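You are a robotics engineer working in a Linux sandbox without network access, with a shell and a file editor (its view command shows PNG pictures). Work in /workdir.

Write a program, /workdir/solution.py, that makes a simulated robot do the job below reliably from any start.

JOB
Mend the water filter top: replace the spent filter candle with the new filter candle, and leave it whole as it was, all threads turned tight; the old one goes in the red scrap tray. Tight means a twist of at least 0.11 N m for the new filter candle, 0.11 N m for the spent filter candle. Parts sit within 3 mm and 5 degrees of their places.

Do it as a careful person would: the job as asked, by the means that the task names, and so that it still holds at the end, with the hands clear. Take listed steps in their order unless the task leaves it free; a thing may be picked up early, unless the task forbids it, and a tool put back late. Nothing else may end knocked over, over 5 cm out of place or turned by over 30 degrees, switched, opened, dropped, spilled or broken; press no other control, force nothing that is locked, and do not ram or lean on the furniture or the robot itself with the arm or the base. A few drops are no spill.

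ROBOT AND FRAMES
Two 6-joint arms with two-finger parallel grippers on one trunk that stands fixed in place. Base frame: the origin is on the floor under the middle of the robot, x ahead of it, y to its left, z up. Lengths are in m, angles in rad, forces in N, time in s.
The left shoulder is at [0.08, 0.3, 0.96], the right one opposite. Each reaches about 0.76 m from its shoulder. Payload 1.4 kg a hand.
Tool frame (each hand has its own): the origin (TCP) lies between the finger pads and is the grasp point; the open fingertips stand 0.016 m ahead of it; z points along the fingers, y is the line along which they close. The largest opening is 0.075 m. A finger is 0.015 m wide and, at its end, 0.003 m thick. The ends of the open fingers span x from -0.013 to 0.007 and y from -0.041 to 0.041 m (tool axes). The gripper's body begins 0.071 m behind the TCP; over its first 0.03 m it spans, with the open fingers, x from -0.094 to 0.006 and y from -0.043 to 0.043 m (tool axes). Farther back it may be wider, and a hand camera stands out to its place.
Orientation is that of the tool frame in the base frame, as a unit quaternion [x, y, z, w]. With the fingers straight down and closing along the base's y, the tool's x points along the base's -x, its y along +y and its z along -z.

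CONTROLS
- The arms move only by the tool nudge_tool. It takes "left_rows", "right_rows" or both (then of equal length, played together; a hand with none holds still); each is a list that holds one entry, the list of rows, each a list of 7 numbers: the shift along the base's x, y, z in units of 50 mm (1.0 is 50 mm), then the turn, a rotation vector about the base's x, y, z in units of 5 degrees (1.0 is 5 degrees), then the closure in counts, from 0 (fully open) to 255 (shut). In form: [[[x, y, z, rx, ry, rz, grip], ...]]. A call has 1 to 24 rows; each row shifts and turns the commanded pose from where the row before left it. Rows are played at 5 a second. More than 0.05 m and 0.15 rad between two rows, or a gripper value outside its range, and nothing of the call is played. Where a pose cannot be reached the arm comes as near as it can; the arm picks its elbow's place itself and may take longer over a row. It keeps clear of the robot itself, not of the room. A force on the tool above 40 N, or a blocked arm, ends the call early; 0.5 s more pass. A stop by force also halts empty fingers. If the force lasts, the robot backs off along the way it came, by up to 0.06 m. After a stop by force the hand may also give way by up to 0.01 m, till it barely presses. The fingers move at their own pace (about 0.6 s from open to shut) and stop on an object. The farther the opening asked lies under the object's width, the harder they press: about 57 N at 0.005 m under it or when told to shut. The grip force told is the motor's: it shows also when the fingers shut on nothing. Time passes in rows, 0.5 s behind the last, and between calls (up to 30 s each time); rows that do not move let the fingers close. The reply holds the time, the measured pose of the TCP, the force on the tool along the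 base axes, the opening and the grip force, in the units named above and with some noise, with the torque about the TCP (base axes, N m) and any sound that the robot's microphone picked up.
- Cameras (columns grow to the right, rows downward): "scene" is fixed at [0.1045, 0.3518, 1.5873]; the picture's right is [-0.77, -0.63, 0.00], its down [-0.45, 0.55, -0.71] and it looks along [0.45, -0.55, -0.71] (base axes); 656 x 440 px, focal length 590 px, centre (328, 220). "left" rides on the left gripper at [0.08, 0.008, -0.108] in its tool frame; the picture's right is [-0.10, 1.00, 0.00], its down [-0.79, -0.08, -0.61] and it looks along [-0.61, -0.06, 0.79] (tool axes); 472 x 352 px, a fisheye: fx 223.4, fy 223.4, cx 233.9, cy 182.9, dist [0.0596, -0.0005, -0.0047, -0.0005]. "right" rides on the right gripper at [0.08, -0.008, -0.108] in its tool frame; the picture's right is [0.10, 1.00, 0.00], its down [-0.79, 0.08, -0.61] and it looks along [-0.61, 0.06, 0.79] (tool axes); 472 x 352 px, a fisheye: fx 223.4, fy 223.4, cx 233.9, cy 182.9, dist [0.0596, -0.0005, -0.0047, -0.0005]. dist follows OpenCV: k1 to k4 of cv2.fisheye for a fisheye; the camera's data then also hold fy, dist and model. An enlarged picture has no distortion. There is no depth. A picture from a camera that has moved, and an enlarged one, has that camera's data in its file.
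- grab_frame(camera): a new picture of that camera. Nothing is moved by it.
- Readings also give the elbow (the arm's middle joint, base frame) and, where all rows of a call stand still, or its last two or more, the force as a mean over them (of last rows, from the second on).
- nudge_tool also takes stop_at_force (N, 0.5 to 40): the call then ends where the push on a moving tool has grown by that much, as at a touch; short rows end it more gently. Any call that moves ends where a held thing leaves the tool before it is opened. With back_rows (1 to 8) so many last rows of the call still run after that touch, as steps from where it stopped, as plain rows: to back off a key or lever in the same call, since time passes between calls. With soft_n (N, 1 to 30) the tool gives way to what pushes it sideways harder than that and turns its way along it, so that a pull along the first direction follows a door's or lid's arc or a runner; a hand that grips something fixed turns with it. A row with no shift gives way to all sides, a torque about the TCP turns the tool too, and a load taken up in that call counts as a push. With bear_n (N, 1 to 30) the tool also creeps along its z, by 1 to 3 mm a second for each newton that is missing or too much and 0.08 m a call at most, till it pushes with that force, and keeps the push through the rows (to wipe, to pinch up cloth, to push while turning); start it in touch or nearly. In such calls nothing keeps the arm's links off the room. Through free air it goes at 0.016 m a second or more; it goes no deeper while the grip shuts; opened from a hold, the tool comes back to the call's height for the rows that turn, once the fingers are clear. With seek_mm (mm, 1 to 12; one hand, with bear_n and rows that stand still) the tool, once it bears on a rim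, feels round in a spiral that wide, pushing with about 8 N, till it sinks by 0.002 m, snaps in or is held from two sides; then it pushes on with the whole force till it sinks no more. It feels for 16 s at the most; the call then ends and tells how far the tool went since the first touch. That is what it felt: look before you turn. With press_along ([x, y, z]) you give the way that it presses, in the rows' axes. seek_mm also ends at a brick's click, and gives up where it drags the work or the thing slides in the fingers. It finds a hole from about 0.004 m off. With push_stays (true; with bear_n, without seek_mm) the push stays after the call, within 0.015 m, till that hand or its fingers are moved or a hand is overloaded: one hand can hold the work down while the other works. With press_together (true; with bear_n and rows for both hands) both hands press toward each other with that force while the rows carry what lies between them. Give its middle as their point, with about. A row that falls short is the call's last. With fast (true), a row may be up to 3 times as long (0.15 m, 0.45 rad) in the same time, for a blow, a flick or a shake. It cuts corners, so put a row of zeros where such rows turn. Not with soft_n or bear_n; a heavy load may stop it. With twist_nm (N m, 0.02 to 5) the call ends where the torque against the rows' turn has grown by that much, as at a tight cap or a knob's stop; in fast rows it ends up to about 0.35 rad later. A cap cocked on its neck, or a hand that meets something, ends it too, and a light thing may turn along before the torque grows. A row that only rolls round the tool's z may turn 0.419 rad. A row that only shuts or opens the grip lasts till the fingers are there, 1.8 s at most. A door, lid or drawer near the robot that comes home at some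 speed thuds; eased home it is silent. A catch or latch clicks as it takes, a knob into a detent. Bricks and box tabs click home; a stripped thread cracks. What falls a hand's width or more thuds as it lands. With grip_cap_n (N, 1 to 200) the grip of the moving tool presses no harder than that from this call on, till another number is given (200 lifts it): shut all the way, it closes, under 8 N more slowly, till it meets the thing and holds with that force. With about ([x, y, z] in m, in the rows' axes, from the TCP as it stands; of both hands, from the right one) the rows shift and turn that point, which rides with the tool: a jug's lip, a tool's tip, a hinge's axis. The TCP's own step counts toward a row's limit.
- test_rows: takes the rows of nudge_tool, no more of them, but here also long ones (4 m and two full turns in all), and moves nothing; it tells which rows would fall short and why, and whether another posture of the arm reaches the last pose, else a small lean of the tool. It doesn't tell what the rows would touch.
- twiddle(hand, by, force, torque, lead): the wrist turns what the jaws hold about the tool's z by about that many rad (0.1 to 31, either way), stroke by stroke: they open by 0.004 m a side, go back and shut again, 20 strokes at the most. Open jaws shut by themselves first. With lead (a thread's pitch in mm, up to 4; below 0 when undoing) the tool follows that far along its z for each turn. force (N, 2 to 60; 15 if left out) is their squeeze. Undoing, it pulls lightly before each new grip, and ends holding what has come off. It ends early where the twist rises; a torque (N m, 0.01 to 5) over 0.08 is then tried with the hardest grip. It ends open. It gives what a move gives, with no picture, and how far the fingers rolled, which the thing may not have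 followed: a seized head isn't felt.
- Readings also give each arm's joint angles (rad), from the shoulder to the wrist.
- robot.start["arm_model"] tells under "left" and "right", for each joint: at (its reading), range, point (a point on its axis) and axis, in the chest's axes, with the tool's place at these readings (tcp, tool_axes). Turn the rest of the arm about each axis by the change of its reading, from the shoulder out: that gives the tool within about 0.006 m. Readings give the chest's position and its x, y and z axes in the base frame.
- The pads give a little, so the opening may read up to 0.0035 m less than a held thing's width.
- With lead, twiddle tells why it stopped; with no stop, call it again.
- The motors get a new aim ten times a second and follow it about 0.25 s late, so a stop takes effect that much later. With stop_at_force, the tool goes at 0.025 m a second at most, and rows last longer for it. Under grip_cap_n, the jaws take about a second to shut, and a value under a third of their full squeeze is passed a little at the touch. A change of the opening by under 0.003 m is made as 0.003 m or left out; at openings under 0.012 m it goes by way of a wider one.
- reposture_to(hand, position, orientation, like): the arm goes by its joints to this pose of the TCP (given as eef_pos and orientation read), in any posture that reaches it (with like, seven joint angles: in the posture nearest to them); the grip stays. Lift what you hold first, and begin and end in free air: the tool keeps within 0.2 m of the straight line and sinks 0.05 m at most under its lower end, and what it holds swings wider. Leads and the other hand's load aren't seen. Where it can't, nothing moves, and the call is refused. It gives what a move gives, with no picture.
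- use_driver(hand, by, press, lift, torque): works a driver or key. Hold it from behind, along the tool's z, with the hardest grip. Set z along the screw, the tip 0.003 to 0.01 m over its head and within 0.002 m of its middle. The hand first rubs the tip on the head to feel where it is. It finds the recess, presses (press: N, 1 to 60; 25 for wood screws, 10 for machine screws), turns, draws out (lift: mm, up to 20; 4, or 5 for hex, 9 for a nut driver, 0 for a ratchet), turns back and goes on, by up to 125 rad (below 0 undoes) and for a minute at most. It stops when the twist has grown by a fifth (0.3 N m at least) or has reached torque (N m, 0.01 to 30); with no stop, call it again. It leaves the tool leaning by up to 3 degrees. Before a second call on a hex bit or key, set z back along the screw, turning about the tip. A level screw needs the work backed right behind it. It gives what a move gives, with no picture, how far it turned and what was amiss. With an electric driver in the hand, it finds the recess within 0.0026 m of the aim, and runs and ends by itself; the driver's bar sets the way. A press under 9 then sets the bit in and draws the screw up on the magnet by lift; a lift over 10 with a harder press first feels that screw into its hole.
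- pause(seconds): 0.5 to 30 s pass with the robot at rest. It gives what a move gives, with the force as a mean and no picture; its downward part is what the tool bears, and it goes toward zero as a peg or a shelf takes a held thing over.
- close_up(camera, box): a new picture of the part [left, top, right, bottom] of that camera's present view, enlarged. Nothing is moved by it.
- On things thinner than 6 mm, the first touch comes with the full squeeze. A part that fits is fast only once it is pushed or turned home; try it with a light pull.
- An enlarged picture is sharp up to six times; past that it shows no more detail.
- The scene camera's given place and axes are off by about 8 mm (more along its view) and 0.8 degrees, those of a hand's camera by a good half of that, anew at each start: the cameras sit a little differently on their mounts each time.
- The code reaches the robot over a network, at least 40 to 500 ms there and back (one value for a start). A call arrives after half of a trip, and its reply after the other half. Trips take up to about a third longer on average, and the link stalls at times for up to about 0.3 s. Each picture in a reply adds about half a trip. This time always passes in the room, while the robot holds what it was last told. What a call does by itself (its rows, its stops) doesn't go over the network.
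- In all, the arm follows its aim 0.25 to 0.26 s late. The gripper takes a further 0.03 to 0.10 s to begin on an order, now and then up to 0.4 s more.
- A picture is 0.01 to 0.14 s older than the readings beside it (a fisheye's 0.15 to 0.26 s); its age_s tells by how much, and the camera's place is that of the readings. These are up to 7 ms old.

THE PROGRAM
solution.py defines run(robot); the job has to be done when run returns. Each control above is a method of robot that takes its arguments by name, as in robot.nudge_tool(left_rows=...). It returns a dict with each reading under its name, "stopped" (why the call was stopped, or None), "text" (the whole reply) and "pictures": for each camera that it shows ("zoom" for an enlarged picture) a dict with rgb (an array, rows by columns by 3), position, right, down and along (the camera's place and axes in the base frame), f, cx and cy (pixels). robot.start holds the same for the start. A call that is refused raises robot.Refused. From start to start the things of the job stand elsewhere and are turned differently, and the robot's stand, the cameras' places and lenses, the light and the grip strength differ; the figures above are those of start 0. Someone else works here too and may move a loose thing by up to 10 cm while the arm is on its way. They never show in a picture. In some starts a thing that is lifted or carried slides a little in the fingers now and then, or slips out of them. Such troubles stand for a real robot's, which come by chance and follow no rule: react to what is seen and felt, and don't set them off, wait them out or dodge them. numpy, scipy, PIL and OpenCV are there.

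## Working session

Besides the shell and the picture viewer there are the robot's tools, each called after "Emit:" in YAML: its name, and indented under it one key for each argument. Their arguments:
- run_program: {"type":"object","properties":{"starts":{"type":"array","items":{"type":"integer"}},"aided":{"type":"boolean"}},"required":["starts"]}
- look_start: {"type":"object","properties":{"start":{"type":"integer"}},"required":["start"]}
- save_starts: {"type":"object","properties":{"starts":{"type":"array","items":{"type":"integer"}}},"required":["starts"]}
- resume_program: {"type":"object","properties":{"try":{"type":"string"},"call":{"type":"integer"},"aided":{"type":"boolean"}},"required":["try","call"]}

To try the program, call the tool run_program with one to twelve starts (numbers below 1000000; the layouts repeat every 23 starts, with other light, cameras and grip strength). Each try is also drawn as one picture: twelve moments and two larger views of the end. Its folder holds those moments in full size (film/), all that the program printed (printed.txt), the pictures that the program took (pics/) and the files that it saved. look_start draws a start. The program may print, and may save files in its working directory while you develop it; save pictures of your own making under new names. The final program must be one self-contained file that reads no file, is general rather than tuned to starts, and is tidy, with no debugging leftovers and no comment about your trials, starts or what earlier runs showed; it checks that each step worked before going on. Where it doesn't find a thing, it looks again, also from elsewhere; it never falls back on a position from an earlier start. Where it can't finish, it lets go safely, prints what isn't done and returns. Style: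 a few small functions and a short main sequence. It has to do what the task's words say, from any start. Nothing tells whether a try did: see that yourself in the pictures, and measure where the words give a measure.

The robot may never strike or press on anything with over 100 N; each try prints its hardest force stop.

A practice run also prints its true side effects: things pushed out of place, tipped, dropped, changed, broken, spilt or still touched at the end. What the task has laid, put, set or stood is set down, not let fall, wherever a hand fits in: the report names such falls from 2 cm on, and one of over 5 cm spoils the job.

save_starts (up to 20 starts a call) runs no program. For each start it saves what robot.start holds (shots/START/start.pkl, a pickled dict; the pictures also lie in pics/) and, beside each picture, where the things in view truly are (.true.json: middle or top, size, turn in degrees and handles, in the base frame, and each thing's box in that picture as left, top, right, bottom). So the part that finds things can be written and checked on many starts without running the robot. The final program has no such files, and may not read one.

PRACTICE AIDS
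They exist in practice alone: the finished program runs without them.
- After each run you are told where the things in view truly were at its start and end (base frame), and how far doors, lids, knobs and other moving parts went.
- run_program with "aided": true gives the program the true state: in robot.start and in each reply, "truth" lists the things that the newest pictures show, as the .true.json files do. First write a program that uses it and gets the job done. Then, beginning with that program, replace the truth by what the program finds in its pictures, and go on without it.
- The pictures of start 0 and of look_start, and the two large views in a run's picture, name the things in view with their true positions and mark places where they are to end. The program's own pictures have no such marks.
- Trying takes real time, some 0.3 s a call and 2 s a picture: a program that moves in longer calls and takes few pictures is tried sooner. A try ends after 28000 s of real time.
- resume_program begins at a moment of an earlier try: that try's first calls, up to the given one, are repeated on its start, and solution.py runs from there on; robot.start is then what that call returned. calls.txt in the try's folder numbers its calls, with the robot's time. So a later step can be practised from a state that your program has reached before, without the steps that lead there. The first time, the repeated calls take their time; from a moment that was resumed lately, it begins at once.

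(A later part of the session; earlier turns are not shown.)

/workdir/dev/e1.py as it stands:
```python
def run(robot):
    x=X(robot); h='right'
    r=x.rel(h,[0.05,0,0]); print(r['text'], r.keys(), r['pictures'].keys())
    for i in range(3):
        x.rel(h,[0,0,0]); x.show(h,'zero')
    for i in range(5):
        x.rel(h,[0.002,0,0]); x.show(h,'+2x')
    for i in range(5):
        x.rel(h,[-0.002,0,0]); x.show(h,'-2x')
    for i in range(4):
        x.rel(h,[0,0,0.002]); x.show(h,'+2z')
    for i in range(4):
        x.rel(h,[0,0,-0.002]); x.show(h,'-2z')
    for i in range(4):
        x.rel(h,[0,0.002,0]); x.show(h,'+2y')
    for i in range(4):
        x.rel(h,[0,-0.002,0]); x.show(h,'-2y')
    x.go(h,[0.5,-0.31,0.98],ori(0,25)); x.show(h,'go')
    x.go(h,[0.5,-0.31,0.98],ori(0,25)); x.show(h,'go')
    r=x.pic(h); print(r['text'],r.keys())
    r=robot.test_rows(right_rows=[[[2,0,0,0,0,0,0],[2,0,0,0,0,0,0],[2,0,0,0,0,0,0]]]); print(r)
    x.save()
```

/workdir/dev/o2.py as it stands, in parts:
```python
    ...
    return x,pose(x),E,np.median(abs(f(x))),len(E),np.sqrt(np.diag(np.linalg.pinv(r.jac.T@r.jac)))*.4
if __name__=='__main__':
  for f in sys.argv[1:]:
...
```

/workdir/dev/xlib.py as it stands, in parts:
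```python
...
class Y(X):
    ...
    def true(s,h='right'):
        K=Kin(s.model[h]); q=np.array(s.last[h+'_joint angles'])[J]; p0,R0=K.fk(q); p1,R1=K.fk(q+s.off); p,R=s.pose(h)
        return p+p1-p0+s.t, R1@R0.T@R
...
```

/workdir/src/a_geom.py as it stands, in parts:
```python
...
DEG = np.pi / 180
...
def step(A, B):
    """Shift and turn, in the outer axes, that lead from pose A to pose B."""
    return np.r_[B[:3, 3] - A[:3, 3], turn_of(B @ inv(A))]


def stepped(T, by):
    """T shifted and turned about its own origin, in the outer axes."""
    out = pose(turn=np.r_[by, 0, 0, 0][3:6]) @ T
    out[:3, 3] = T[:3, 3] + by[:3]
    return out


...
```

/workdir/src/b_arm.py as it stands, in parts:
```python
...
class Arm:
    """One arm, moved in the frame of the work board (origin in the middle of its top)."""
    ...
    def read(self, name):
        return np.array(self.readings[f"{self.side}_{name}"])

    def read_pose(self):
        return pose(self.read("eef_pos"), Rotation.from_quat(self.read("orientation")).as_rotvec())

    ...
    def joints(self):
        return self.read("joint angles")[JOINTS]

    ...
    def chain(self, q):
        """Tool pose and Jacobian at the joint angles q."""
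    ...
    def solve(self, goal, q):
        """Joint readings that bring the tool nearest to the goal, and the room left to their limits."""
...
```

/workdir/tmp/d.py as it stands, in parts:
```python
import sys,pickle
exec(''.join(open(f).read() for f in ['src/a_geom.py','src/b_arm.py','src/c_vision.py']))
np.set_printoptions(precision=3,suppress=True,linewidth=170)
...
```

```bash
cd /workdir; cat dev/rec.py dev/e4.py dev/e5.py dev/mock0.py dev/lg.py dev/sv.py
```

```text
# ---- development recorder
import pickle as _pk, time as _tm
np.set_printoptions(precision=4, suppress=True, linewidth=170)
class Rec:
    def __init__(s, robot):
        s._r=robot; s.start=robot.start; s.Refused=robot.Refused; s.log=[('start',{},robot.start,0)]; s.truth={}; s.t0=_tm.time(); s._note(robot.start)
    def _note(s,rep):
        for t in rep.get('truth') or []: s.truth[t['name']]=t
    def __getattr__(s,name):
        def call(**kw):
            rep=getattr(s._r,name)(**kw); s._note(rep); s.log.append((name,kw,rep,_tm.time()-s.t0)); return rep
        return call
    def save(s,extra=None):
        _pk.dump(s.log,open('log.pkl','wb')); _pk.dump(extra,open('extra.pkl','wb'))
def run(robot):
    robot=Rec(robot); extra={'views':[]}
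    try: main(robot,extra)
    finally: robot.save(extra)
def main(robot,extra):
    rd=dict(robot.start); L,R=[Arm(robot,h,rd) for h in ('left','right')]
    B=np.array(robot.truth['filter work board']['centre'])-[0,0,.001]
    def tp(n): return np.array(robot.truth[n]['centre'])-B
    def sh(tag,a=R):
        print(len(robot.log)-1,tag,rd['time_s'],a.where()[:3,3],'F',a.read('contact_force'),a.gap(),(rd['stopped'] or '')[:40])
    def look(a,tag):
        v=a.look(); extra['views'].append((len(robot.log)-1,tag,a.side,v.camera,a.mount,a.gap())); return v
    def zoom(a,P,size,tag):
        C=a.where()@a.mount; u,v=View(robot.start['pictures'][a.side],C).pixels(apply(inv(C),P)); h=size*.75
        robot.close_up(camera=a.side,box=[int(max(0,u-size)),int(max(0,v-h)),int(min(471,u+size)),int(min(351,v+h))]); extra['views'].append((len(robot.log)-1,tag,'zoom'+a.side,C,a.mount,a.gap()))
    for a,s in ((L,1),(R,-1)):
        v=View(robot.start['pictures'][a.side],None); calibrate_mount(a,v); find_board(a,hide_hand(v,a))
        for k,(p,hd,ln) in enumerate([((-.17,.15*s,.26),0,8),((-.08,.33*s,.24),60*s,0),((-.08,.33*s,.24),-60*s,0)]):
            G=pointing(p,hd*DEG,ln*DEG); G=a.eased(G); a.move(G); v=hide_hand(look(a,'cal'),a)
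            print(a.side,'%.2f'%calibrate_joints(a,v,(14,8,4,2,2)),(a.errors[:6]/DEG).round(1),a.errors[6:]+B)
    extra['errors']=(L.errors,R.errors)
    L.move(pointing((-.1,.15,.2),-65*DEG,30*DEG),pointing((-.06,.1,.16),-70*DEG,55*DEG))
    c=tp('filter chamber')*[1,1,0]
    def at(p,lean,pad): return pointing(p,R.heading(p),lean*DEG)@pose(-np.array(pad))
    for name,z,pad,lean,op,lift,park,drop in [('lid',.158,(-.003,0,.008),25,.05,.05,(-.08,-.56,-.012),.117),('dish',.117,(-.001,0,.011),20,.075,.045,(-.09,-.37,0),.105),('cage',.094,(-.003,0,.008),25,.05,.13,(-.13,-.125,0),.01)]:
        G=at(c+z*UP,lean,pad); print(name,'room',R.room(G,raised(G,lift)))
        R.move(R.eased(raised(G,.08))); look(R,name+' high'); R.move(raised(G,.035),within=.001); look(R,name+' hover'); zoom(R,c+z*UP,60,name); zoom(L,c+z*UP,45,name)
        R.jaws(op); R.move(G,pace=.3,within=.0015); sh('at'); look(R,name+' at')
        R.jaws(0,grip_cap_n=35); sh('shut'); R.move(raised(G,lift),pace=.4,within=.003); sh('up'); look(R,name+' up'); zoom(L,c+(z+lift-.03)*UP,70,name+' up')
        P=at(np.array(park)+(z-drop)*UP,lean,pad); print('room',R.room(P,stepped(P,(z+lift-P[2,3])*UP)))
        H=P.copy(); H[2,3]=raised(G,lift)[2,3]
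        R.move(H,raised(P,.015),pace=.7,within=.003); sh('over'); R.move(raised(P,-.012),pace=.1,stop_at_force=5); sh('down'); print(P[:3,3])
        R.jaws(op); R.move(raised(R.where(),.05),pace=.6); look(R,name+' parked'); R.jaws(OPEN); R.move(H)
    R.move(at(c+.16*UP,15,(0,0,0))); look(R,'candle'); zoom(R,c+.04*UP,60,'candle')
    robot.close_up(camera='scene',box=[300,120,560,300])
    for n,t in robot.truth.items():
        if 'size' in t and 'centre' in t and n[:4] in('cham','stra','carb','cand','spen','filt'): print(n,tp(n),t['size'],t['yaw'],t['tilt'])
def run(robot):
    old=_pk.load(open('/workdir/runs/007_start0/log.pkl','rb')); ex=_pk.load(open('/workdir/runs/007_start0/extra.pkl','rb'))
    print(robot.start.keys())
    robot=Rec(robot); extra={'views':[]}; rd={}
    for n,kw,r,t in old: rd.update(r)
    robot.start=old[0][2]; r0=dict(robot.start); L,R=[Arm(robot,h,r0) for h in ('left','right')]; r0.update(rd); rd=r0
    for a,e in zip((L,R),ex['errors']):
        a.errors=e; a.mount=[v[4] for v in ex['views'] if v[2]==a.side][-1]; a.catch_up()
    try: main(robot,extra,L,R,rd)
    finally: robot.save(extra)
def main(robot,extra,L,R,rd):
    B=np.array([.547,-.11,.747])
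    def sh(tag,a=R):
        print(len(robot.log)-1,tag,rd['time_s'],a.where()[:3,3],'F',a.read('contact_force'),a.gap(),(rd['stopped'] or '')[:40])
    def look(a,tag):
        v=a.look(); extra['views'].append((len(robot.log)-1,tag,a.side,v.camera,a.mount,a.gap()))
        for n in('filter chamber','spent filter candle'):
            t=robot.truth.get(n); print('   ',t and (np.array(t['centre'])-B,t['yaw'],t['tilt']))
        return v
    def zoom(a,P,size,tag):
        C=a.where()@a.mount; u,v=View(robot.start['pictures'][a.side],C).pixels(apply(inv(C),P)); h=size*.75
        robot.close_up(camera=a.side,box=[int(max(0,u-size)),int(max(0,v-h)),int(min(471,u+size)),int(min(351,v+h))]); extra['views'].append((len(robot.log)-1,tag,'zoom'+a.side,C,a.mount,a.gap()))
    c=np.array([0,-.2,0])
    G=pointing(c+.073*UP,80*DEG); print(R.room(G),R.room(raised(G,.04)))
    R.move(R.eased(raised(G,.09))); look(R,'high'); R.move(R.eased(raised(G,.035)),within=.001); look(R,'hover'); R.move(G,pace=.3,within=.001); sh('at'); look(R,'at')
    R.jaws(OPEN,grip_cap_n=200)
    for k in range(3):
        r=R.call('twiddle',hand='right',by=-12,force=25,lead=-1.5); R.catch_up(); sh('tw'); print([l for l in r['text'].split('\n') if not l.startswith(('left','chest','right_'))],R.joints()); look(R,'tw')
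        if R.gap()<.052: break
    R.grip=255.
    W=R.where(); R.move(R.eased(raised(W,.03)),pace=.3); sh('up'); look(R,'up')
    R.move(R.eased(raised(W,.15)),pace=.5); look(R,'out'); zoom(R,apply(R.where(),[0,0,.025]),60,'held'); zoom(L,apply(R.where(),[0,0,.025]),35,'held')
    R.move(R.eased(stepped(raised(W,.13),np.r_[-.02,.12,0]))); zoom(R,c+.02*UP,45,'floor');  look(R,'side'); zoom(L,apply(R.where(),[0,0,.025]),45,'held')
import sys,pickle,json,copy
src=open('solution.py').read(); G={'__name__':'sol'}; exec(compile(src,'solution.py','exec'),G)
import numpy as np
from scipy.spatial.transform import Rotation
class Refused(Exception): pass
class Mock:
    Refused=Refused
    def __init__(s,i):
        s.start=pickle.load(open(f'shots/{i}/start.pkl','rb')); s.st={k:v for k,v in s.start.items() if k not in('pictures','arm_model')}
        s.start['truth']=[t for k in ['scene','left','right'] for t in json.load(open(f'shots/{i}/pics/000_{k}.true.json'))['things']]
        s.a={h:G['Arm'](s,h,s.st) for h in('left','right')}
    def nudge_tool(s,**kw):
        for h,a in s.a.items():
            if h+'_rows' not in kw: continue
            rows=kw[h+'_rows'][0]; assert 1<=len(rows)<=24
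            for k,r in enumerate(rows):
                d=np.array(r[:6])*np.repeat([.05,np.radians(5)],3)
                if np.linalg.norm(d[:3])>.05 or np.linalg.norm(d[3:])>.15: print(np.round(rows,2)); raise Refused(f'row {k+1}')
                a.command=G['stepped'](a.command,d); q,room=a.solve(a.command,a.joints())
                if room<-1e-3: print('short',h,room)
                T=a.chain(q)[0]; s.st[h+'_joint angles']=list(np.insert(q,2,0)); s.st[h+'_eef_pos']=list(T[:3,3]); s.st[h+'_orientation']=list(Rotation.from_matrix(T[:3,:3]).as_quat())
                s.st[h+'_finger_gap']=.075*(1-r[6]/255); s.st['time_s']+=.2
        s.st['time_s']+=.6
        return dict(s.st,pictures={})
    def grab_frame(s,camera): return {'pictures':{camera:s.start['pictures'][camera]},'stopped':None}
    def close_up(s,camera,box): return {'pictures':{},'stopped':None}
    def twiddle(s,**kw): return dict(s.st,pictures={},text='')
    def pause(s,**kw): return dict(s.st,pictures={},text='')
if 'nocal' in sys.argv:
    cj=G['calibrate_joints']; G['calibrate_joints']=lambda a,v,r:0
import os; m=Mock(int(sys.argv[1])); os.chdir('tmp'); G['run'](m)
import sys,pickle,numpy as np
np.set_printoptions(precision=1,suppress=True,linewidth=200)
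log=pickle.load(open(sys.argv[1]+'/log.pkl','rb'))
for i in range(int(sys.argv[2]),min(len(log),int(sys.argv[3])+1)):
    n,kw,r,t=log[i]; h='left' if 'left_rows' in kw or kw.get('hand')=='left' else 'right'
    if 'time_s' not in r: print(i,n,kw.get('camera')); continue
    rows=np.array(kw.get(h+'_rows',[[[0]*7]])[0]); o={k:v for k,v in kw.items() if 'rows' not in k}
    print(i,n[:5],h[0],r['time_s'],len(rows),rows[:,:3].sum(0)*50,rows[:,3:6].sum(0)*5,'->',np.array(r[h+'_eef_pos'])*1000,'F',np.array(r[h+'_contact_force']),'Tz',r[h+'_torque'][2],'g',r[h+'_finger_gap'],o or '',(r['stopped'] or '')[:int(sys.argv[4]) if len(sys.argv)>4 else 70])
import sys,pickle,cv2,numpy as np
sys.path.insert(0,'dev'); from cam import grid
d=sys.argv[1]; cols=int(sys.argv[2]); sel=sys.argv[3:]
log=pickle.load(open(d+'/log.pkl','rb')); ex=pickle.load(open(d+'/extra.pkl','rb')); tags={v[0]:v[1]+' '+v[2] for v in ex['views']}
ims=[]
for i,(n,kw,rep,t) in enumerate(log):
    for k,p in rep.get('pictures',{}).items():
        tag=f'{i} {tags.get(i,k)}'
        if i and any(s==str(i) or (not s.isdigit() and s in tag) for s in sel):
            im=np.array(p['rgb']); im=cv2.resize(im,(472,int(im.shape[0]*472/im.shape[1])),interpolation=cv2.INTER_AREA); cv2.putText(im,tag,(3,14),0,.5,(255,255,0)); ims.append(im)
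grid(ims,cols,'tmp/a.png')
```

```bash
cd /workdir; python3 dev/lg.py runs/008_start0 1 60 200; python3 dev/sv.py runs/008_start0 4 high hover at tw up out held floor side; cat runs/008_start0/printed.txt | cut -c1-600
```

```text
1 nudge r 115.2 12 [-0.3 -2.1 -1.5] [-11.4   7.4  78.2] -> [ 552.7 -315.6  890.4] F [6.2 0.7 1. ] Tz -0.01 g 0.0746  
2 grab_frame right
3 nudge r 116.3 2 [ -0.8  -0.  -54.3] [ 0.2  6.  -0. ] -> [ 550.3 -315.1  845.2] F [-3.1  0.  -1.3] Tz 0.0 g 0.0746  
4 nudge r 117.0 1 [0.8 4.5 2.2] [0.3 0.5 0.8] -> [ 552.5 -312.3  848.1] F [3.7 0.4 1.1] Tz -0.03 g 0.0746  
5 nudge r 117.8 1 [-1.   2.1 -0.2] [0.2 0.2 0.2] -> [ 551.8 -310.   847.2] F [ 1.8 -0.8  0.4] Tz -0.03 g 0.0746  
6 grab_frame right
7 nudge r 119.1 3 [ -0.5  -0.  -35. ] [0. 0. 0.] -> [ 554.  -309.5  826.6] F [ 0.7 -0.6  5.9] Tz 0.04 g 0.0742  
8 nudge r 120.1 2 [ -2.5  -0.4 -11.8] [-0.1  0.9 -0.1] -> [ 554.2 -309.5  826.1] F [-5.5 -0.8  7.3] Tz 0.17 g 0.0742  
9 nudge r 121.1 2 [-2.6 -0.4 -2.3] [-0.   0.7 -0.1] -> [ 554.1 -309.5  826. ] F [-3.5 -0.4  9.1] Tz 0.17 g 0.0742  
10 nudge r 122.0 2 [-2.6 -0.4 -0. ] [ 0.   0.  -0.1] -> [ 553.8 -309.5  825.6] F [3.5 0.2 9.8] Tz -0.01 g 0.0742  
11 nudge r 123.0 2 [-2.3 -0.4 -0. ] [ 0.   0.  -0.1] -> [ 553.6 -309.6  825.1] F [ 5.7  0.6 10. ] Tz -0.15 g 0.0742  
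12 grab_frame right
13 nudge r 123.9 1 [0. 0. 0.] [-0. -0.  0.] -> [ 553.6 -309.3  824.9] F [ 5.  -0.8  8.6] Tz -0.09 g 0.0746 {'grip_cap_n': 200} 
14 twidd r 127.1 1 [0 0 0] [0 0 0] -> [ 549.9 -310.3  821.1] F [-8.3 -0.2  1.8] Tz -0.04 g 0.0518 {'hand': 'right', 'by': -12, 'force': 25, 'lead': -1.5} the wrist has no room to roll
15 grab_frame right
16 nudge r 128.4 3 [-9.8  4.8 17.7] [ 0.4 -0.7  0.8] -> [ 541.6 -308.6  822.1] F [ 8.9  1.4 -0.3] Tz 0.02 g 0.0512  
17 grab_frame right
18 nudge r 130.8 8 [  1.9   0.  118.6] [ -0.2 -12.   -0. ] -> [ 522.8 -303.7  907.8] F [ 3.1  1.3 -7.6] Tz -0.01 g 0.0512  
19 grab_frame right
20 close_up right
21 close_up left
22 nudge r 132.5 4 [-17.  118.1 -19.2] [2.2 3.5 0.2] -> [ 507.2 -188.1  905.8] F [-6.7 -1.9 -8.7] Tz 0.07 g 0.0512  
23 close_up right
24 grab_frame right
25 close_up left
dict_keys(['stopped', 'text', 'time_s', 'left_eef_pos', 'left_orientation', 'left_contact_force', 'left_torque', 'left_finger_gap', 'left_grasp_force', 'left_joint angles', 'left_elbow', 'right_eef_pos', 'right_orientation', 'right_contact_force', 'right_torque', 'right_finger_gap', 'right_grasp_force', 'right_joint angles', 'right_elbow', "right joints allow a turn about the tool's z of", 'chest position', 'chest axes', 'truth', 'pictures', 'arm_model'])
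0.22690467040050288 0.059875724313323664
    (array([ 0.   , -0.2  ,  0.061]), -90.0, 0)
    (array([ 0.   , -0.2  ,  0.048]), -90.0, 0)
    (array([ 0.   , -0.2  ,  0.061]), -90.0, 0)
    (array([ 0.   , -0.2  ,  0.048]), -90.0, 0)
11 at 123.0 [ 0.0025 -0.1996  0.0854] F [ 5.7  0.6 10. ] 0.0742 
    (array([ 0.   , -0.2  ,  0.061]), -90.0, 0)
    (array([ 0.   , -0.2  ,  0.048]), -90.0, 0)
14 tw 127.1 [-0.0011 -0.2006  0.0811] F [-8.3 -0.2  1.8] 0.0518 the wrist has no room to roll
['time_s: 127.1', 'fingers rolled: 0.0', 'strokes: 0', 'stopped: the wrist has no room to roll'] [ 0.049  1.134  0.714  1.356  1.515 -1.398]
    (array([ 0.   , -0.2  ,  0.061]), -90.0, 0)
    (array([ 0.   , -0.2  ,  0.048]), -90.0, 0)
16 up 128.4 [-0.0094 -0.1992  0.082 ] F [ 8.9  1.4 -0.3] 0.0512 
    (array([-0.007, -0.2  ,  0.061]), -89.0, 0)
    (array([-0.007, -0.2  ,  0.048]), -89.0, 0)
    (array([-0.027, -0.194,  0.147]), -89.0, 4)
    (array([-0.026, -0.194,  0.134]), -89.0, 4)
    (array([-0.044, -0.074,  0.145]), -88.0, 4)
    (array([-0.043, -0.073,  0.131]), -88.0, 4)
```

View /workdir/tmp/a.png

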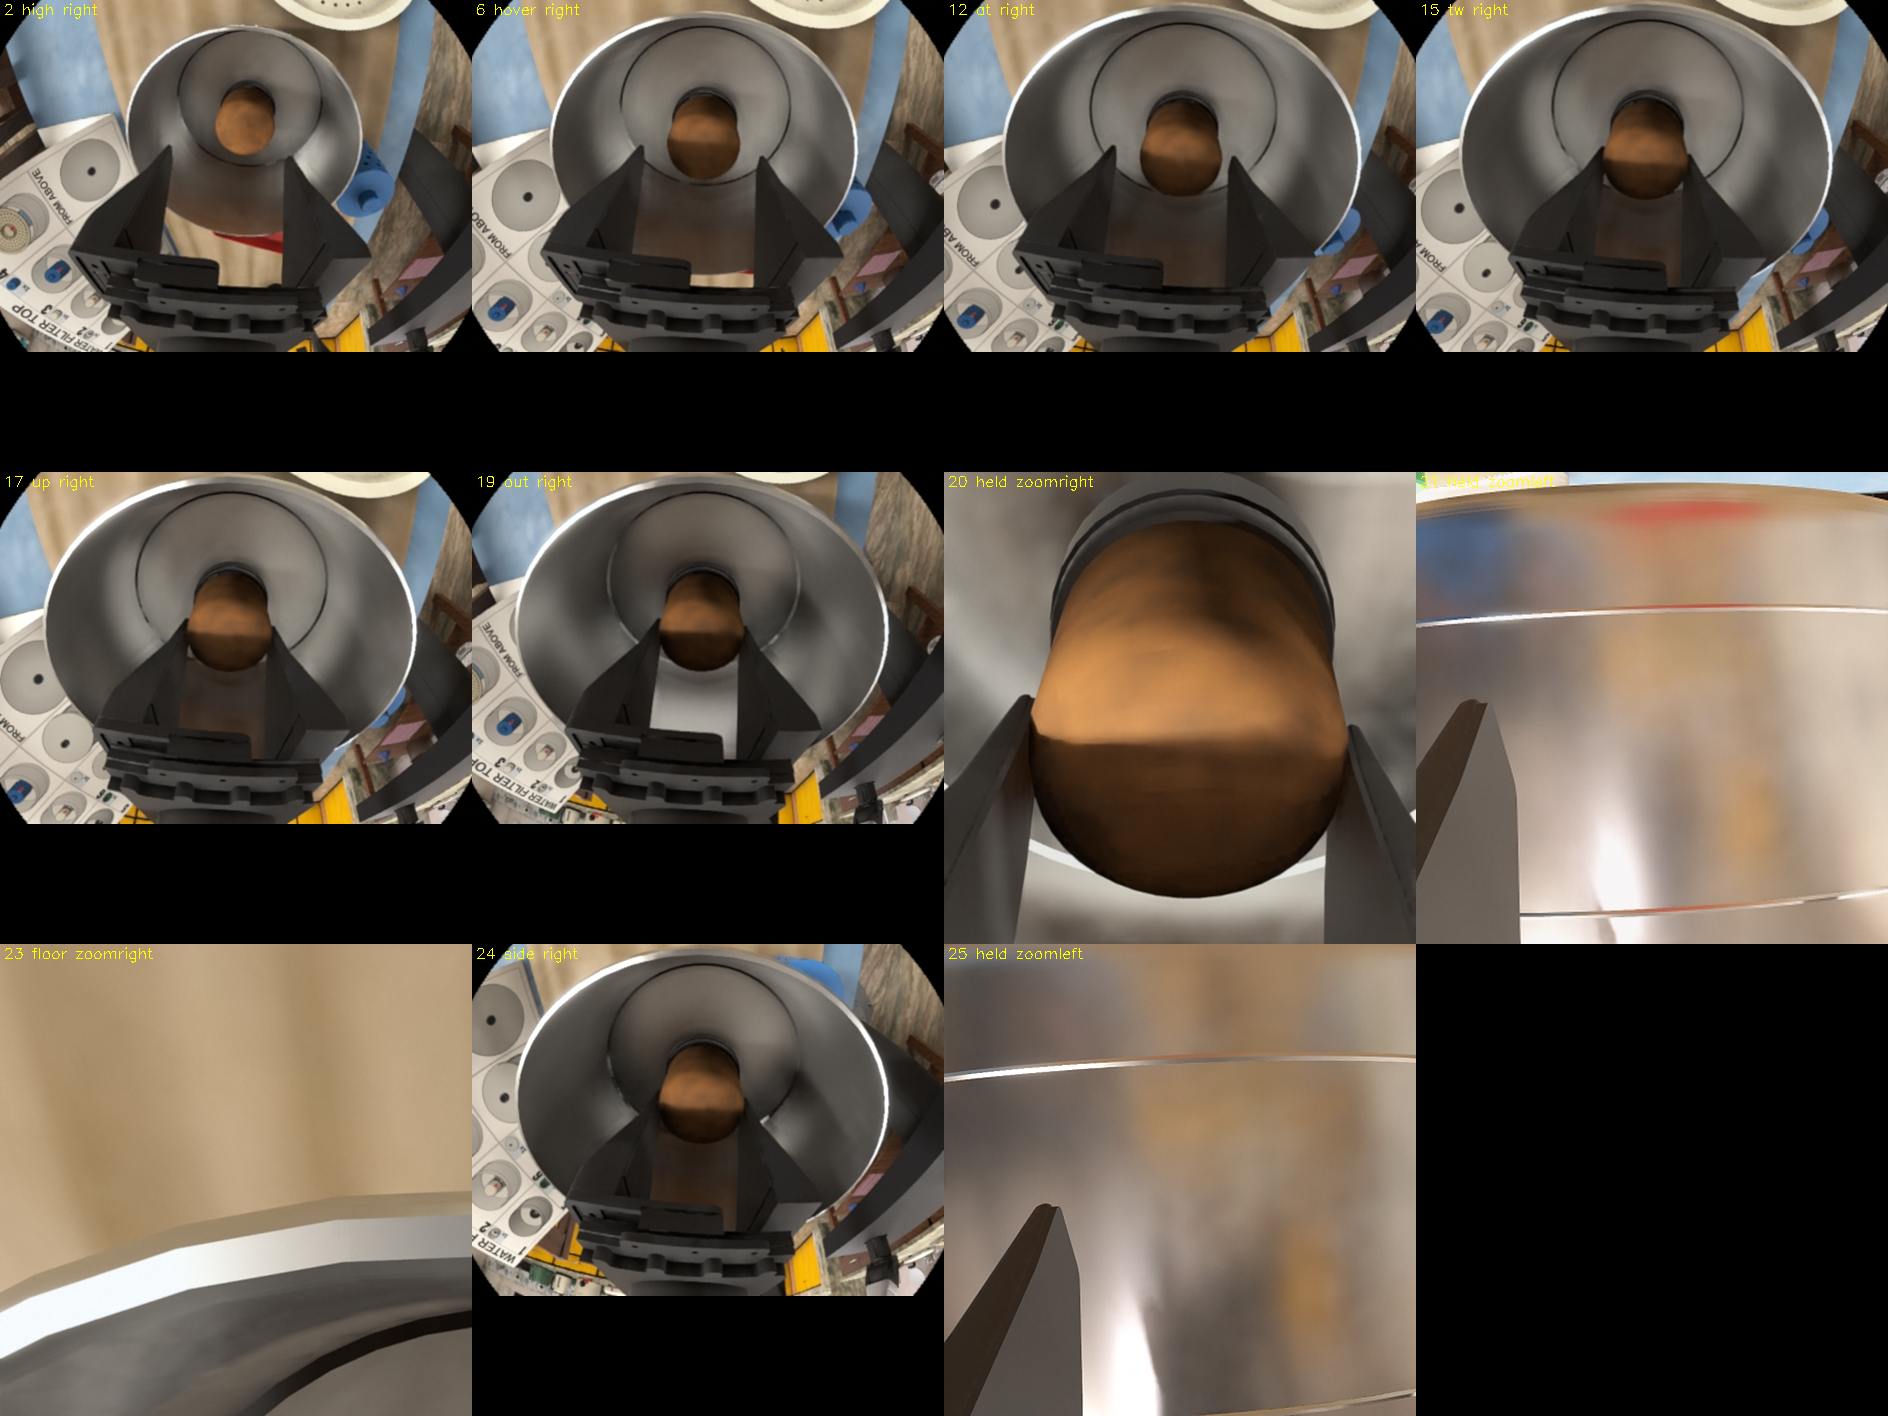

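```bash
cd /workdir; python3 - <<'E'
import pickle,numpy as np
for run in ['008_start0','007_start0']:
    log=pickle.load(open(f'runs/{run}/log.pkl','rb'))
    for i,(n,kw,r,t) in enumerate(log):
        k="right joints allow a turn about the tool's z of"
        if k in r and (run[2]=='8' or i%8==0): print(run,i,r[k],r['right_joint angles'])
log=pickle.load(open(f'runs/008_start0/log.pkl','rb'))
print(log[13][2]['text']); print(log[14][2]['text'])
print(log[0][2]['arm_model']['right'])
E
```

```text
008_start0 0 [2.094, -1.92] [-0.016, 0.911, 0.0, 0.798, 1.197, 1.546, -0.087]
008_start0 1 [0.349, -0.524] [0.051, 0.962, 0.0, 0.768, 1.363, 1.555, -1.375]
008_start0 3 [0.175, -0.524] [0.052, 1.105, 0.0, 0.679, 1.403, 1.555, -1.381]
008_start0 4 [0.175, -0.524] [0.056, 1.134, 0.0, 0.611, 1.447, 1.552, -1.388]
008_start0 5 [0.175, -0.524] [0.061, 1.129, 0.0, 0.623, 1.44, 1.552, -1.388]
008_start0 7 [0.349, -0.524] [0.061, 1.117, 0.0, 0.728, 1.333, 1.548, -1.389]
008_start0 8 [0.349, -0.524] [0.061, 1.117, 0.0, 0.731, 1.33, 1.55, -1.389]
008_start0 9 [0.349, -0.524] [0.061, 1.115, 0.0, 0.735, 1.328, 1.55, -1.389]
008_start0 10 [0.524, -0.524] [0.061, 1.1, 0.0, 0.766, 1.306, 1.55, -1.389]
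008_start0 11 [0.524, -0.524] [0.059, 1.091, 0.0, 0.782, 1.293, 1.543, -1.389]
008_start0 13 [0.524, -0.524] [0.059, 1.089, 0.0, 0.787, 1.288, 1.541, -1.391]
008_start0 16 [0.524, -0.524] [0.052, 1.058, 0.0, 0.855, 1.285, 1.513, -1.412]
008_start0 18 [0.698, -0.524] [0.056, 0.826, 0.0, 0.939, 1.365, 1.491, -1.408]
008_start0 22 [0.524, -0.873] [0.297, 0.876, 0.0, 0.853, 1.398, 1.471, -1.171]
007_start0 16 [2.094, -1.92] [-0.028, 0.677, 0.0, 1.107, 0.99, 1.541, -0.091]
007_start0 24 [2.094, -1.92] [-0.023, 0.661, 0.0, 1.115, 0.981, 1.553, -0.082]
007_start0 32 [2.094, -1.92] [-0.023, 0.681, 0.0, 1.08, 1.035, 1.543, -0.086]
007_start0 40 [2.094, -1.92] [-0.737, 1.005, 0.0, 1.107, 0.644, 1.55, -0.08]
007_start0 64 [2.094, -1.92] [-0.024, 0.78, 0.0, 1.178, 0.88, 1.545, -0.082]
007_start0 72 [2.094, -1.92] [-0.422, 0.677, 0.0, 1.731, 0.415, 1.541, -0.087]
007_start0 80 [2.094, -1.92] [-0.031, 0.635, 0.0, 1.201, 0.906, 1.539, -0.087]
007_start0 88 [2.094, -1.92] [-0.024, 0.682, 0.0, 1.344, 0.733, 1.552, -0.087]
007_start0 96 [2.094, -1.92] [-0.024, 0.7, 0.0, 1.014, 1.114, 1.543, -0.082]
007_start0 104 [2.269, -1.92] [0.175, 0.3, 0.0, 2.082, 0.356, 1.548, -0.089]
time_s: 123.9
left_eef_pos: [0.4914, -0.0073, 0.9055]
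left_orientation: [0.495, 0.743, -0.26, 0.368]
left_contact_force: [1.0, 0.1, 0.8]
left_mean force: [0.18, -0.1, -0.23]
left_torque: [0.04, 0.03, -0.01]
left_finger_gap: 0.0749
left_grasp_force: 0.1
left_joint angles: [0.482, 0.548, 0.0, 1.644, 0.154, 1.011, -0.454]
left_elbow: [0.1999, 0.2269, 1.185]
right_eef_pos: [0.5536, -0.3093, 0.8249]
right_orientation: [-0.663, 0.749, 0.019, 0.0]
right_contact_force: [5.0, -0.8, 8.6]
right_mean force: [4.33, -0.98, 9.82]
right_torque: [0.69, 0.5, -0.09]
right_finger_gap: 0.0746
right_grasp_force: 0.1
right_joint angles: [0.059, 1.089, 0.0, 0.787, 1.288, 1.541, -1.391]
right_elbow: [0.313, -0.2848, 1.082]
right joints allow a turn about the tool's z of: [0.524, -0.524]
chest position: [-0.0002, -0.0001, 0.9602]
chest axes: [[1.0, 0.0, 0.0001], [0.0, 1.0, 0.0], [-0.0001, 0.0, 1.0]]
time_s: 127.1
left_eef_pos: [0.4915, -0.0072, 0.9055]
left_orientation: [0.495, 0.743, -0.26, 0.368]
left_contact_force: [0.7, -0.8, -0.8]
left_mean force: [0.06, 0.16, -0.11]
left_torque: [-0.01, -0.04, 0.02]
left_finger_gap: 0.0749
left_grasp_force: 0.1
left_joint angles: [0.482, 0.548, 0.0, 1.644, 0.154, 1.011, -0.454]
left_elbow: [0.1999, 0.2269, 1.185]
right_eef_pos: [0.5499, -0.3103, 0.8211]
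right_orientation: [-0.66, 0.75, 0.041, -0.007]
right_contact_force: [-8.3, -0.2, 1.8]
right_mean force: [-0.18, 0.52, 4.13]
right_torque: [0.02, -0.72, -0.04]
right_finger_gap: 0.0518
right_grasp_force: 22.7
right_joint angles: [0.049, 1.134, 0.0, 0.714, 1.356, 1.515, -1.398]
right_elbow: [0.3188, -0.2869, 1.0719]
chest position: [-0.0002, -0.0001, 0.9602]
chest axes: [[1.0, 0.0, 0.0001], [0.0, 1.0, 0.0], [-0.0001, 0.0, 1.0]]
fingers rolled: 0.0
strokes: 0
stopped: the wrist has no room to roll
{'at': [0.10437, 0.00768, 0.0, 1.65161, 1.48248, 1.56399, 0.10297], 'range': [[-2.58309, 3.01942], [-1.53589, 2.05949], [0.0, 0.0], [0.03491, 3.05433], [-1.53589, 1.53589], [0.03491, 3.10669], [-2.05949, 2.05949]], 'point': [[0.06, -0.3, -0.0409], [0.0799, -0.2979, 0.0], [0.0799, -0.2979, 0.0], [0.0819, -0.2977, 0.264], [0.3299, -0.2717, 0.3021], [0.3692, -0.2676, 0.2281], [0.3298, -0.2715, 0.1928]], 'axis': [[0.0, 0.0, 1.0], [-0.1043, 0.9946, 0.0], [0.0, 0.0, 0.0], [-0.1043, 0.9946, 0.0], [-0.1043, 0.9946, 0.0], [-0.9946, -0.1043, 0.0003], [-0.001, 0.0068, -1.0]], 'slides': [False, False, False, False, False, False, False], 'tcp': [0.2857, -0.2707, 0.0618], 'tool_axes': [[-1.0, -0.0015, 0.001], [-0.0015, 1.0, 0.0068], [-0.001, 0.0068, -1.0]]}
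```

```bash
cd /workdir; cat > dev/stiff.py <<'E'
import sys,pickle,numpy as np
exec(open('src/a_geom.py').read()); exec(open('src/b_arm.py').read())
np.set_printoptions(precision=3,suppress=True,linewidth=200)
log=pickle.load(open(sys.argv[1]+'/log.pkl','rb'))
class Rb: start=log[0][2]
rd=dict(log[0][2]); A=Arm(Rb,'right',rd); cmd=A.read_pose(); X=[];Y=[]
for i,(n,kw,r,t) in enumerate(log[1:],1):
    if 'time_s' not in r: continue
    rd.update(r)
    if 'right_rows' not in kw: continue
    if r['stopped']: break
    for row in kw['right_rows'][0]: cmd=stepped(cmd,np.array(row[:6])*np.repeat([.05,5*DEG],3))
    q=A.joints(); T,J=A.chain(q)
    dq=np.linalg.solve(J,step(A.read_pose(),cmd))
    W=np.r_[A.read('contact_force'),A.read('torque')]; tau=J.T@W
    X.append(dq);Y.append(tau); print(i,'dx',step(A.read_pose(),cmd)[:3]*1000,'dq',dq/DEG,'tau',tau,'F',W[:3])
X=np.array(X);Y=np.array(Y)
for j in range(6):
    p=np.polyfit(X[:,j],Y[:,j],1); print(j,p,np.std(Y[:,j]-np.polyval(p,X[:,j])),np.std(Y[:,j]))
E
python3 dev/stiff.py runs/007_start0; python3 dev/stiff.py runs/004_start0 | tail -6; python3 - <<'E'
import json
for i in range(12):
    T={t['name']:t for k in ['scene','left','right'] for t in json.load(open(f'/workdir/shots/{i}/pics/000_{k}.true.json'))['things']}
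    print(i,T['filter work board']['centre'],{k[:5]:(v['centre'],v['yaw']) for k,v in T.items() if k in('scrap tray','new filter candle','chamber lid')})
E
```

```text
7 dx [ 5.771  1.542 -0.562] dq [ 0.352  0.77  -0.869 -0.497  0.559  0.25 ] tau [-0.147  0.417  1.313  0.939  0.102 -0.062] F [-3.7 -1.3 -2. ]
9 dx [ 2.217 -1.443 -0.826] dq [-0.233  1.054 -1.513  0.709 -0.314  0.431] tau [ 0.215 -0.039  0.312  0.411 -0.032 -0.107] F [-1.5  0.8  0. ]
11 dx [-1.221  1.002  4.246] dq [ 0.3   -0.957  0.672 -0.164  0.509 -0.434] tau [ 0.369 -0.09  -0.531 -0.572 -0.119 -0.056] F [2.3 0.2 0.2]
14 dx [ 3.581  1.021 -3.077] dq [ 0.219  0.361  0.19  -0.958  0.344  0.379] tau [-0.273 -0.487 -0.492 -0.262  0.094 -0.08 ] F [ 1.  -0.7  1.2]
16 dx [-0.332  0.939  3.898] dq [ 0.187 -0.824  0.591 -0.401  0.318  0.357] tau [ 0.238 -0.527 -0.918 -0.66  -0.063 -0.006] F [2.8 0.4 1.1]
17 dx [0.154 1.716 5.32 ] dq [ 0.35  -0.758  0.17  -0.117  0.512  0.337] tau [-0.295 -0.477 -1.371 -1.199  0.157 -0.099] F [ 4.9 -0.8  0.8]
18 dx [1.035 1.191 6.975] dq [ 0.314 -0.652 -0.353  0.162  0.604  0.424] tau [ 0.154  0.23   0.375  0.281 -0.071  0.005] F [-1.   0.3 -0.4]
19 dx [1.347 0.803 8.027] dq [ 0.302 -0.7   -0.49   0.223  0.717  0.488] tau [ 0.115  0.606  0.603  0.282 -0.013 -0.027] F [-1.   0.2 -1.3]
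20 dx [1.063 1.136 7.868] dq [ 0.261 -0.763 -0.35   0.16   0.423  0.247] tau [-0.241  0.477  0.791  0.558  0.036  0.026] F [-2.3 -0.4 -1. ]
24 dx [1.063 0.836 7.668] dq [ 0.184 -0.616 -0.566  0.35   0.289  0.193] tau [ 0.054 -0.026 -0.089 -0.091 -0.039 -0.04 ] F [0.3 0.  0. ]
25 dx [-0.665  1.249 -0.428] dq [ 0.247 -0.193  0.42  -0.252  0.357  0.237] tau [ 0.46  -0.395 -1.048 -0.825 -0.165  0.053] F [3.6 0.9 0.6]
26 dx [-1.142  0.978 -5.034] dq [ 0.181  0.256  0.643 -0.479  0.192 -0.021] tau [-0.565  0.024 -0.082 -0.097  0.203 -0.067] F [ 0.4 -1.2 -0.1]
27 dx [-0.792  0.532 -7.868] dq [ 0.078  0.819  0.289 -0.307  0.03  -0.078] tau [-0.128 -1.335 -0.997 -0.254  0.018 -0.014] F [ 0.6 -0.3  2.9]
28 dx [ -0.657   1.383 -10.798] dq [ 0.183  1.308  0.082 -0.223  0.058 -0.006] tau [-0.391 -0.966 -0.223  0.311  0.081  0.023] F [-1.8 -0.7  2.3]
29 dx [ -0.842   0.72  -13.944] dq [ 0.035  1.733  0.023 -0.21  -0.142 -0.012] tau [-0.091 -1.527 -0.526  0.303 -0.014 -0.014] F [-2.1 -0.2  3.5]
31 dx [ -1.942   0.32  -13.744] dq [ 0.148  1.19   0.913 -0.809  0.338  0.004] tau [-0.522 -1.319 -0.092  0.606  0.166 -0.032] F [-3.5 -1.   3.1]
32 dx [ 4.837 -0.399  5.253] dq [ 0.072  0.198 -1.357  0.116  0.295 -0.04 ] tau [ 0.396  1.703  2.011  1.16  -0.126  0.039] F [-4.4  0.9 -3.6]
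33 dx [4.592 0.102 9.387] dq [ 0.13  -0.56  -0.906 -0.237  0.303  0.011] tau [ 0.074  0.661  0.634  0.304 -0.025  0.021] F [-1.   0.2 -1.4]
34 dx [ 4.544  0.073 11.817] dq [ 0.103 -1.224 -0.243 -0.813  0.235 -0.002] tau [ 0.05   1.01   0.44  -0.137 -0.045  0.023] F [ 1.   0.1 -2.2]
35 dx [ 3.529 -0.706 13.648] dq [ 0.003 -1.676  0.13  -0.891  0.196 -0.102] tau [ 0.534  0.641  0.024 -0.373 -0.183  0.062] F [ 1.9  1.1 -1.4]
38 dx [ 3.835 -1.514 -1.417] dq [ 0.123  0.392 -0.245 -0.883  0.045  0.598] tau [-0.065  0.235  0.15   0.053  0.046 -0.025] F [-0.1 -0.1 -0.4]
39 dx [ 8.021 -5.365  4.902] dq [ 0.282  0.375 -1.584 -0.444  0.483  0.332] tau [-0.27   0.888  1.415  1.045  0.102 -0.011] F [-3.3  2.3 -0.2]
40 dx [ 6.071 -3.519  4.021] dq [ 0.235  0.229 -1.146 -0.308  0.299  0.207] tau [-0.032  1.142  0.727  0.229  0.013 -0.001] F [-0.2  0.1 -2. ]
0 [-31.468   0.081] 0.28795012309207274 0.296680138288672
1 [-26.01    0.032] 0.7143800216881147 0.8183426644769629
2 [-51.277  -0.108] 0.5249011680071364 0.8230065112579062
3 [12.861  0.149] 0.5697291505658422 0.5775844922033758
4 [1.041 0.   ] 0.10163818160484925 0.10172781257003087
5 [-2.769 -0.009] 0.04393999752033506 0.04541178293166974
0 [0.547, -0.11, 0.748] {'chamb': ([0.547, -0.31, 0.889], -90.0), 'new f': ([0.505, 0.145, 0.774], 13.0), 'scrap': ([0.532, -0.123, 0.762], -24.0)}
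1 [0.497, -0.01, 0.748] {'chamb': ([0.497, -0.21, 0.889], -90.0), 'new f': ([0.478, 0.26, 0.774], 141.0), 'scrap': ([0.516, 0.066, 0.762], -76.0)}
2 [0.497, -0.01, 0.748] {'chamb': ([0.497, -0.21, 0.889], -90.0), 'new f': ([0.46, 0.299, 0.774], 96.0), 'scrap': ([0.426, 0.114, 0.762], 47.0)}
3 [0.547, -0.16, 0.748] {'chamb': ([0.547, -0.36, 0.889], -90.0), 'new f': ([0.507, 0.055, 0.774], -102.0), 'scrap': ([0.502, -0.084, 0.762], -179.0)}
4 [0.547, -0.16, 0.748] {'chamb': ([0.547, -0.36, 0.889], -90.0), 'new f': ([0.525, 0.168, 0.774], -118.0), 'scrap': ([0.547, -0.108, 0.762], 7.0)}
5 [0.497, -0.11, 0.748] {'chamb': ([0.497, -0.31, 0.889], -90.0), 'new f': ([0.484, 0.198, 0.774], -46.0), 'scrap': ([0.41, 0.018, 0.762], -80.0)}
6 [0.547, -0.16, 0.748] {'chamb': ([0.547, -0.36, 0.889], -90.0), 'new f': ([0.498, 0.117, 0.774], -151.0), 'scrap': ([0.596, -0.148, 0.762], -164.0)}
7 [0.397, -0.06, 0.748] {'chamb': ([0.397, -0.26, 0.889], -90.0), 'new f': ([0.408, 0.266, 0.774], -18.0), 'scrap': ([0.431, -0.011, 0.762], 131.0)}
8 [0.497, -0.16, 0.748] {'chamb': ([0.497, -0.36, 0.889], -90.0), 'new f': ([0.502, 0.064, 0.774], 17.0), 'scrap': ([0.493, -0.172, 0.762], -158.0)}
9 [0.547, -0.11, 0.748] {'chamb': ([0.547, -0.31, 0.889], -90.0), 'new f': ([0.545, 0.16, 0.774], 94.0), 'scrap': ([0.477, 0.004, 0.762], 139.0)}Traceback (most recent call last):
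  File "/workdir/dev/stiff.py", line 5, in <module>
    class Rb: start=log[0][2]
  File "/workdir/dev/stiff.py", line 5, in Rb
    class Rb: start=log[0][2]
                    ~~~~~~^^^
IndexError: tuple index out of range
Traceback (most recent call last):
  File "<stdin>", line 4, in <module>
KeyError: 'filter work board'
```

```bash
cd /workdir; cat > dev/stiff.py <<'E'
import sys,pickle,numpy as np
exec(open('src/a_geom.py').read()); exec(open('src/b_arm.py').read())
np.set_printoptions(precision=2,suppress=True,linewidth=200)
def data(run,side,last=999):
    log=pickle.load(open(run+'/log.pkl','rb'))
    st=log[0][2] if len(log[0])>2 else log[0][1]
    class Rb: start=st
    rd=dict(st); A=Arm(Rb,side,rd); cmd=A.read_pose(); q0=A.joints(); out=[]; qc=q0
    for i,e in enumerate(log[1:last],1):
        n,kw,r=e[:3]
        if 'time_s' not in r: continue
        rd.update(r)
        if side+'_rows' not in kw: continue
        if r['stopped']: break
        path=[qc]
        for row in kw[side+'_rows'][0]:
            cmd=stepped(cmd,np.array(row[:6])*np.repeat([.05,5*DEG],3)); qc,room=A.solve(cmd,qc); path.append(qc)
        q=A.joints(); T,J=A.chain(q)
        dq=np.linalg.solve(J,step(A.read_pose(),cmd))
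        out.append((i,dq/DEG,(q-q0)/DEG,(path[-1]-path[-2])/DEG,q,J[2],room)); q0=q
    return out
if __name__=='__main__':
    for run,side in [('runs/004_start0','right'),('runs/007_start0','right'),('runs/007_start0','left')]:
        print(run,side)
        for i,dq,mv,last,q,g,room in data(run,side)[:28]: print('%3d'%i,' '.join('%5.2f'%v for v in dq),'|',' '.join('%6.1f'%v for v in mv),'|',' '.join('%5.1f'%v for v in last),'|',g[1:4],'' if room>0 else 'X')
E
python3 dev/stiff.py
```

```text
runs/004_start0 rightTraceback (most recent call last):
  File "/workdir/dev/stiff.py", line 25, in <module>
    for i,dq,mv,last,q,g,room in data(run,side)[:28]: print('%3d'%i,' '.join('%5.2f'%v for v in dq),'|',' '.join('%6.1f'%v for v in mv),'|',' '.join('%5.1f'%v for v in last),'|',g[1:4],'' if room>0 else 'X')
                                 ~~~~^^^^^^^^^^
  File "/workdir/dev/stiff.py", line 10, in data
    n,kw,r=e[:3]
    ^^^^^^
ValueError: not enough values to unpack (expected 3, got 2)
```

```bash
cd /workdir; sed -i "s#\[('runs/004_start0','right'),#[#" dev/stiff.py; python3 dev/stiff.py
```

```text
runs/007_start0 right
  7  0.35  0.77 -0.87 -0.50  0.56  0.25 |    5.0   11.3   -9.9   -6.1    1.5    3.1 |   1.5   4.1  -4.0  -1.9   0.8   0.8 | [-0.28 -0.23  0.02] 
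  9 -0.23  1.05 -1.51  0.71 -0.31  0.43 |  -31.7   26.4  -32.5    2.3   -2.8   26.7 |  -2.5   4.8  -7.1   2.2  -0.2   4.1 | [-0.41 -0.25 -0.  ] 
 11  0.30 -0.96  0.67 -0.16  0.51 -0.43 |    7.3   -2.7    6.7   -0.6    0.4 -110.9 |   0.2  -1.4   2.5  -0.9   0.2  -6.4 | [-0.41 -0.26 -0.01] 
 14  0.22  0.36  0.19 -0.96  0.34  0.38 |   11.7    4.2   -8.9  -11.7   -0.4   69.8 |   1.4   0.2  -0.0  -2.0   1.2   7.9 | [-0.46 -0.29 -0.05] 
 16  0.19 -0.82  0.59 -0.40  0.32  0.36 |    0.1   -0.8   13.4  -12.1    0.0    0.1 |   0.0  -0.6   6.2  -5.6   0.0   0.0 | [-0.46 -0.3  -0.05] 
 17  0.35 -0.76  0.17 -0.12  0.51  0.34 |    0.0   -0.8    1.0   -0.8    0.0    0.2 |   0.2  -0.7   0.5  -0.3   0.2   0.3 | [-0.46 -0.3  -0.05] 
 18  0.31 -0.65 -0.35  0.16  0.60  0.42 |    0.2   -0.1    0.0    0.1    0.3    0.1 |   0.2  -0.1  -0.3   0.2   0.2   0.0 | [-0.46 -0.3  -0.05] 
 19  0.30 -0.70 -0.49  0.22  0.72  0.49 |    0.0    0.1   -0.2    0.1    0.0    0.0 |  -0.0   0.1  -0.5   0.3   0.1   0.1 | [-0.46 -0.3  -0.05] 
 20  0.26 -0.76 -0.35  0.16  0.42  0.25 |    0.0    0.0   -0.3    0.2    0.3    0.2 |  -0.0  -0.0  -0.2   0.1   0.1   0.1 | [-0.46 -0.3  -0.05] 
 24  0.18 -0.62 -0.57  0.35  0.29  0.19 |    0.1   -0.1    0.0   -0.1    0.1    0.0 |   0.0   0.0   0.0   0.0   0.0   0.0 | [-0.46 -0.3  -0.05] 
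 25  0.25 -0.19  0.42 -0.25  0.36  0.24 |   -0.1   -0.4    7.0   -7.4    0.0    0.0 |  -0.0   0.1   2.4  -2.6   0.0  -0.0 | [-0.46 -0.3  -0.05] 
 26  0.18  0.26  0.64 -0.48  0.19 -0.02 |    0.1    0.1    0.4   -0.1   -0.1    0.0 |  -0.0   0.6   0.5  -0.3  -0.3  -0.2 | [-0.46 -0.3  -0.05] 
 27  0.08  0.82  0.29 -0.31  0.03 -0.08 |    0.0   -0.1    0.5   -0.5    0.0   -0.1 |  -0.1   0.5   0.2  -0.2  -0.2  -0.2 | [-0.46 -0.3  -0.05] 
 28  0.18  1.31  0.08 -0.22  0.06 -0.01 |   -0.2    0.1    0.0    0.1   -0.1   -0.1 |  -0.1   0.5  -0.3   0.1  -0.2  -0.1 | [-0.46 -0.3  -0.05] 
 29  0.04  1.73  0.02 -0.21 -0.14 -0.01 |    0.2    0.0   -0.1    0.0    0.1    0.0 |   0.1   0.5  -0.2   0.1  -0.0   0.1 | [-0.46 -0.3  -0.05] 
 31  0.15  1.19  0.91 -0.81  0.34  0.00 |   -0.1    0.5   -0.7    0.4   -0.5    0.0 |   0.0   0.0   0.0   0.0   0.0   0.0 | [-0.46 -0.3  -0.05] 
 32  0.07  0.20 -1.36  0.12  0.30 -0.04 |    0.1    0.9   -9.1   10.6    0.0    0.0 |   0.0   0.2  -4.2   3.9   0.0  -0.0 | [-0.46 -0.29 -0.04] 
 33  0.13 -0.56 -0.91 -0.24  0.30  0.01 |   -0.2    0.1   -2.1    0.9    0.2    0.0 |  -0.0  -0.3  -0.9   0.3   0.1  -0.0 | [-0.46 -0.3  -0.04] 
 34  0.10 -1.22 -0.24 -0.81  0.23 -0.00 |    0.1    0.0   -0.7    0.4    0.1    0.0 |   0.0  -0.7   0.2  -0.3   0.1   0.0 | [-0.46 -0.3  -0.05] 
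 35  0.00 -1.68  0.13 -0.89  0.20 -0.10 |    0.1   -0.2    0.3   -0.5    0.0    0.0 |  -0.0  -0.7   0.6  -0.5  -0.0  -0.0 | [-0.46 -0.3  -0.05] 
 38  0.12  0.39 -0.24 -0.88  0.05  0.60 |  -41.1   16.2    6.0  -23.6   -1.2   -0.2 |  -0.0   1.8   3.0  -4.8  -0.0  -0.0 | [-0.51 -0.3  -0.05] 
 39  0.28  0.37 -1.58 -0.44  0.48  0.33 |    0.0    2.0   -0.1   -0.1    0.6    0.4 |   0.2   2.0  -1.4   0.3   1.1   0.2 | [-0.51 -0.28 -0.05] 
 40  0.23  0.23 -1.15 -0.31  0.30  0.21 |    0.2    0.5   -1.9    0.5    0.7    0.1 |   0.2   0.3  -1.3   0.4   0.5  -0.2 | [-0.51 -0.29 -0.05] 
runs/007_start0 left
  1  0.29  0.72 -0.63  0.04  0.68  0.26 |   36.2   25.6  -29.5   -6.2    4.4   39.1 |   3.7   6.3  -8.7   1.2   1.2   4.0 | [-0.39 -0.26 -0.01] 
  3 -0.28  0.55 -0.28  0.08 -0.53  0.72 |  -30.4    4.8   -3.7    4.7   -4.8   28.7 |  -3.2   1.9  -2.5   1.4  -0.6   3.5 | [-0.4  -0.25 -0.  ] 
  5  0.28 -0.74  0.36 -0.34 -0.05 -0.45 |    8.6    0.3    0.9   -3.4    0.6 -109.6 |   0.4  -1.3   2.2  -1.0  -0.1  -6.2 | [-0.39 -0.24  0.  ] 
 13 -0.31  1.04  0.23 -0.37 -0.59  0.33 |   12.9   -3.7   35.3  -70.9  -32.8   16.1 |  -0.6   1.8   3.6 -11.1  -4.1   1.6 | [-0.51 -0.37 -0.13] 
```

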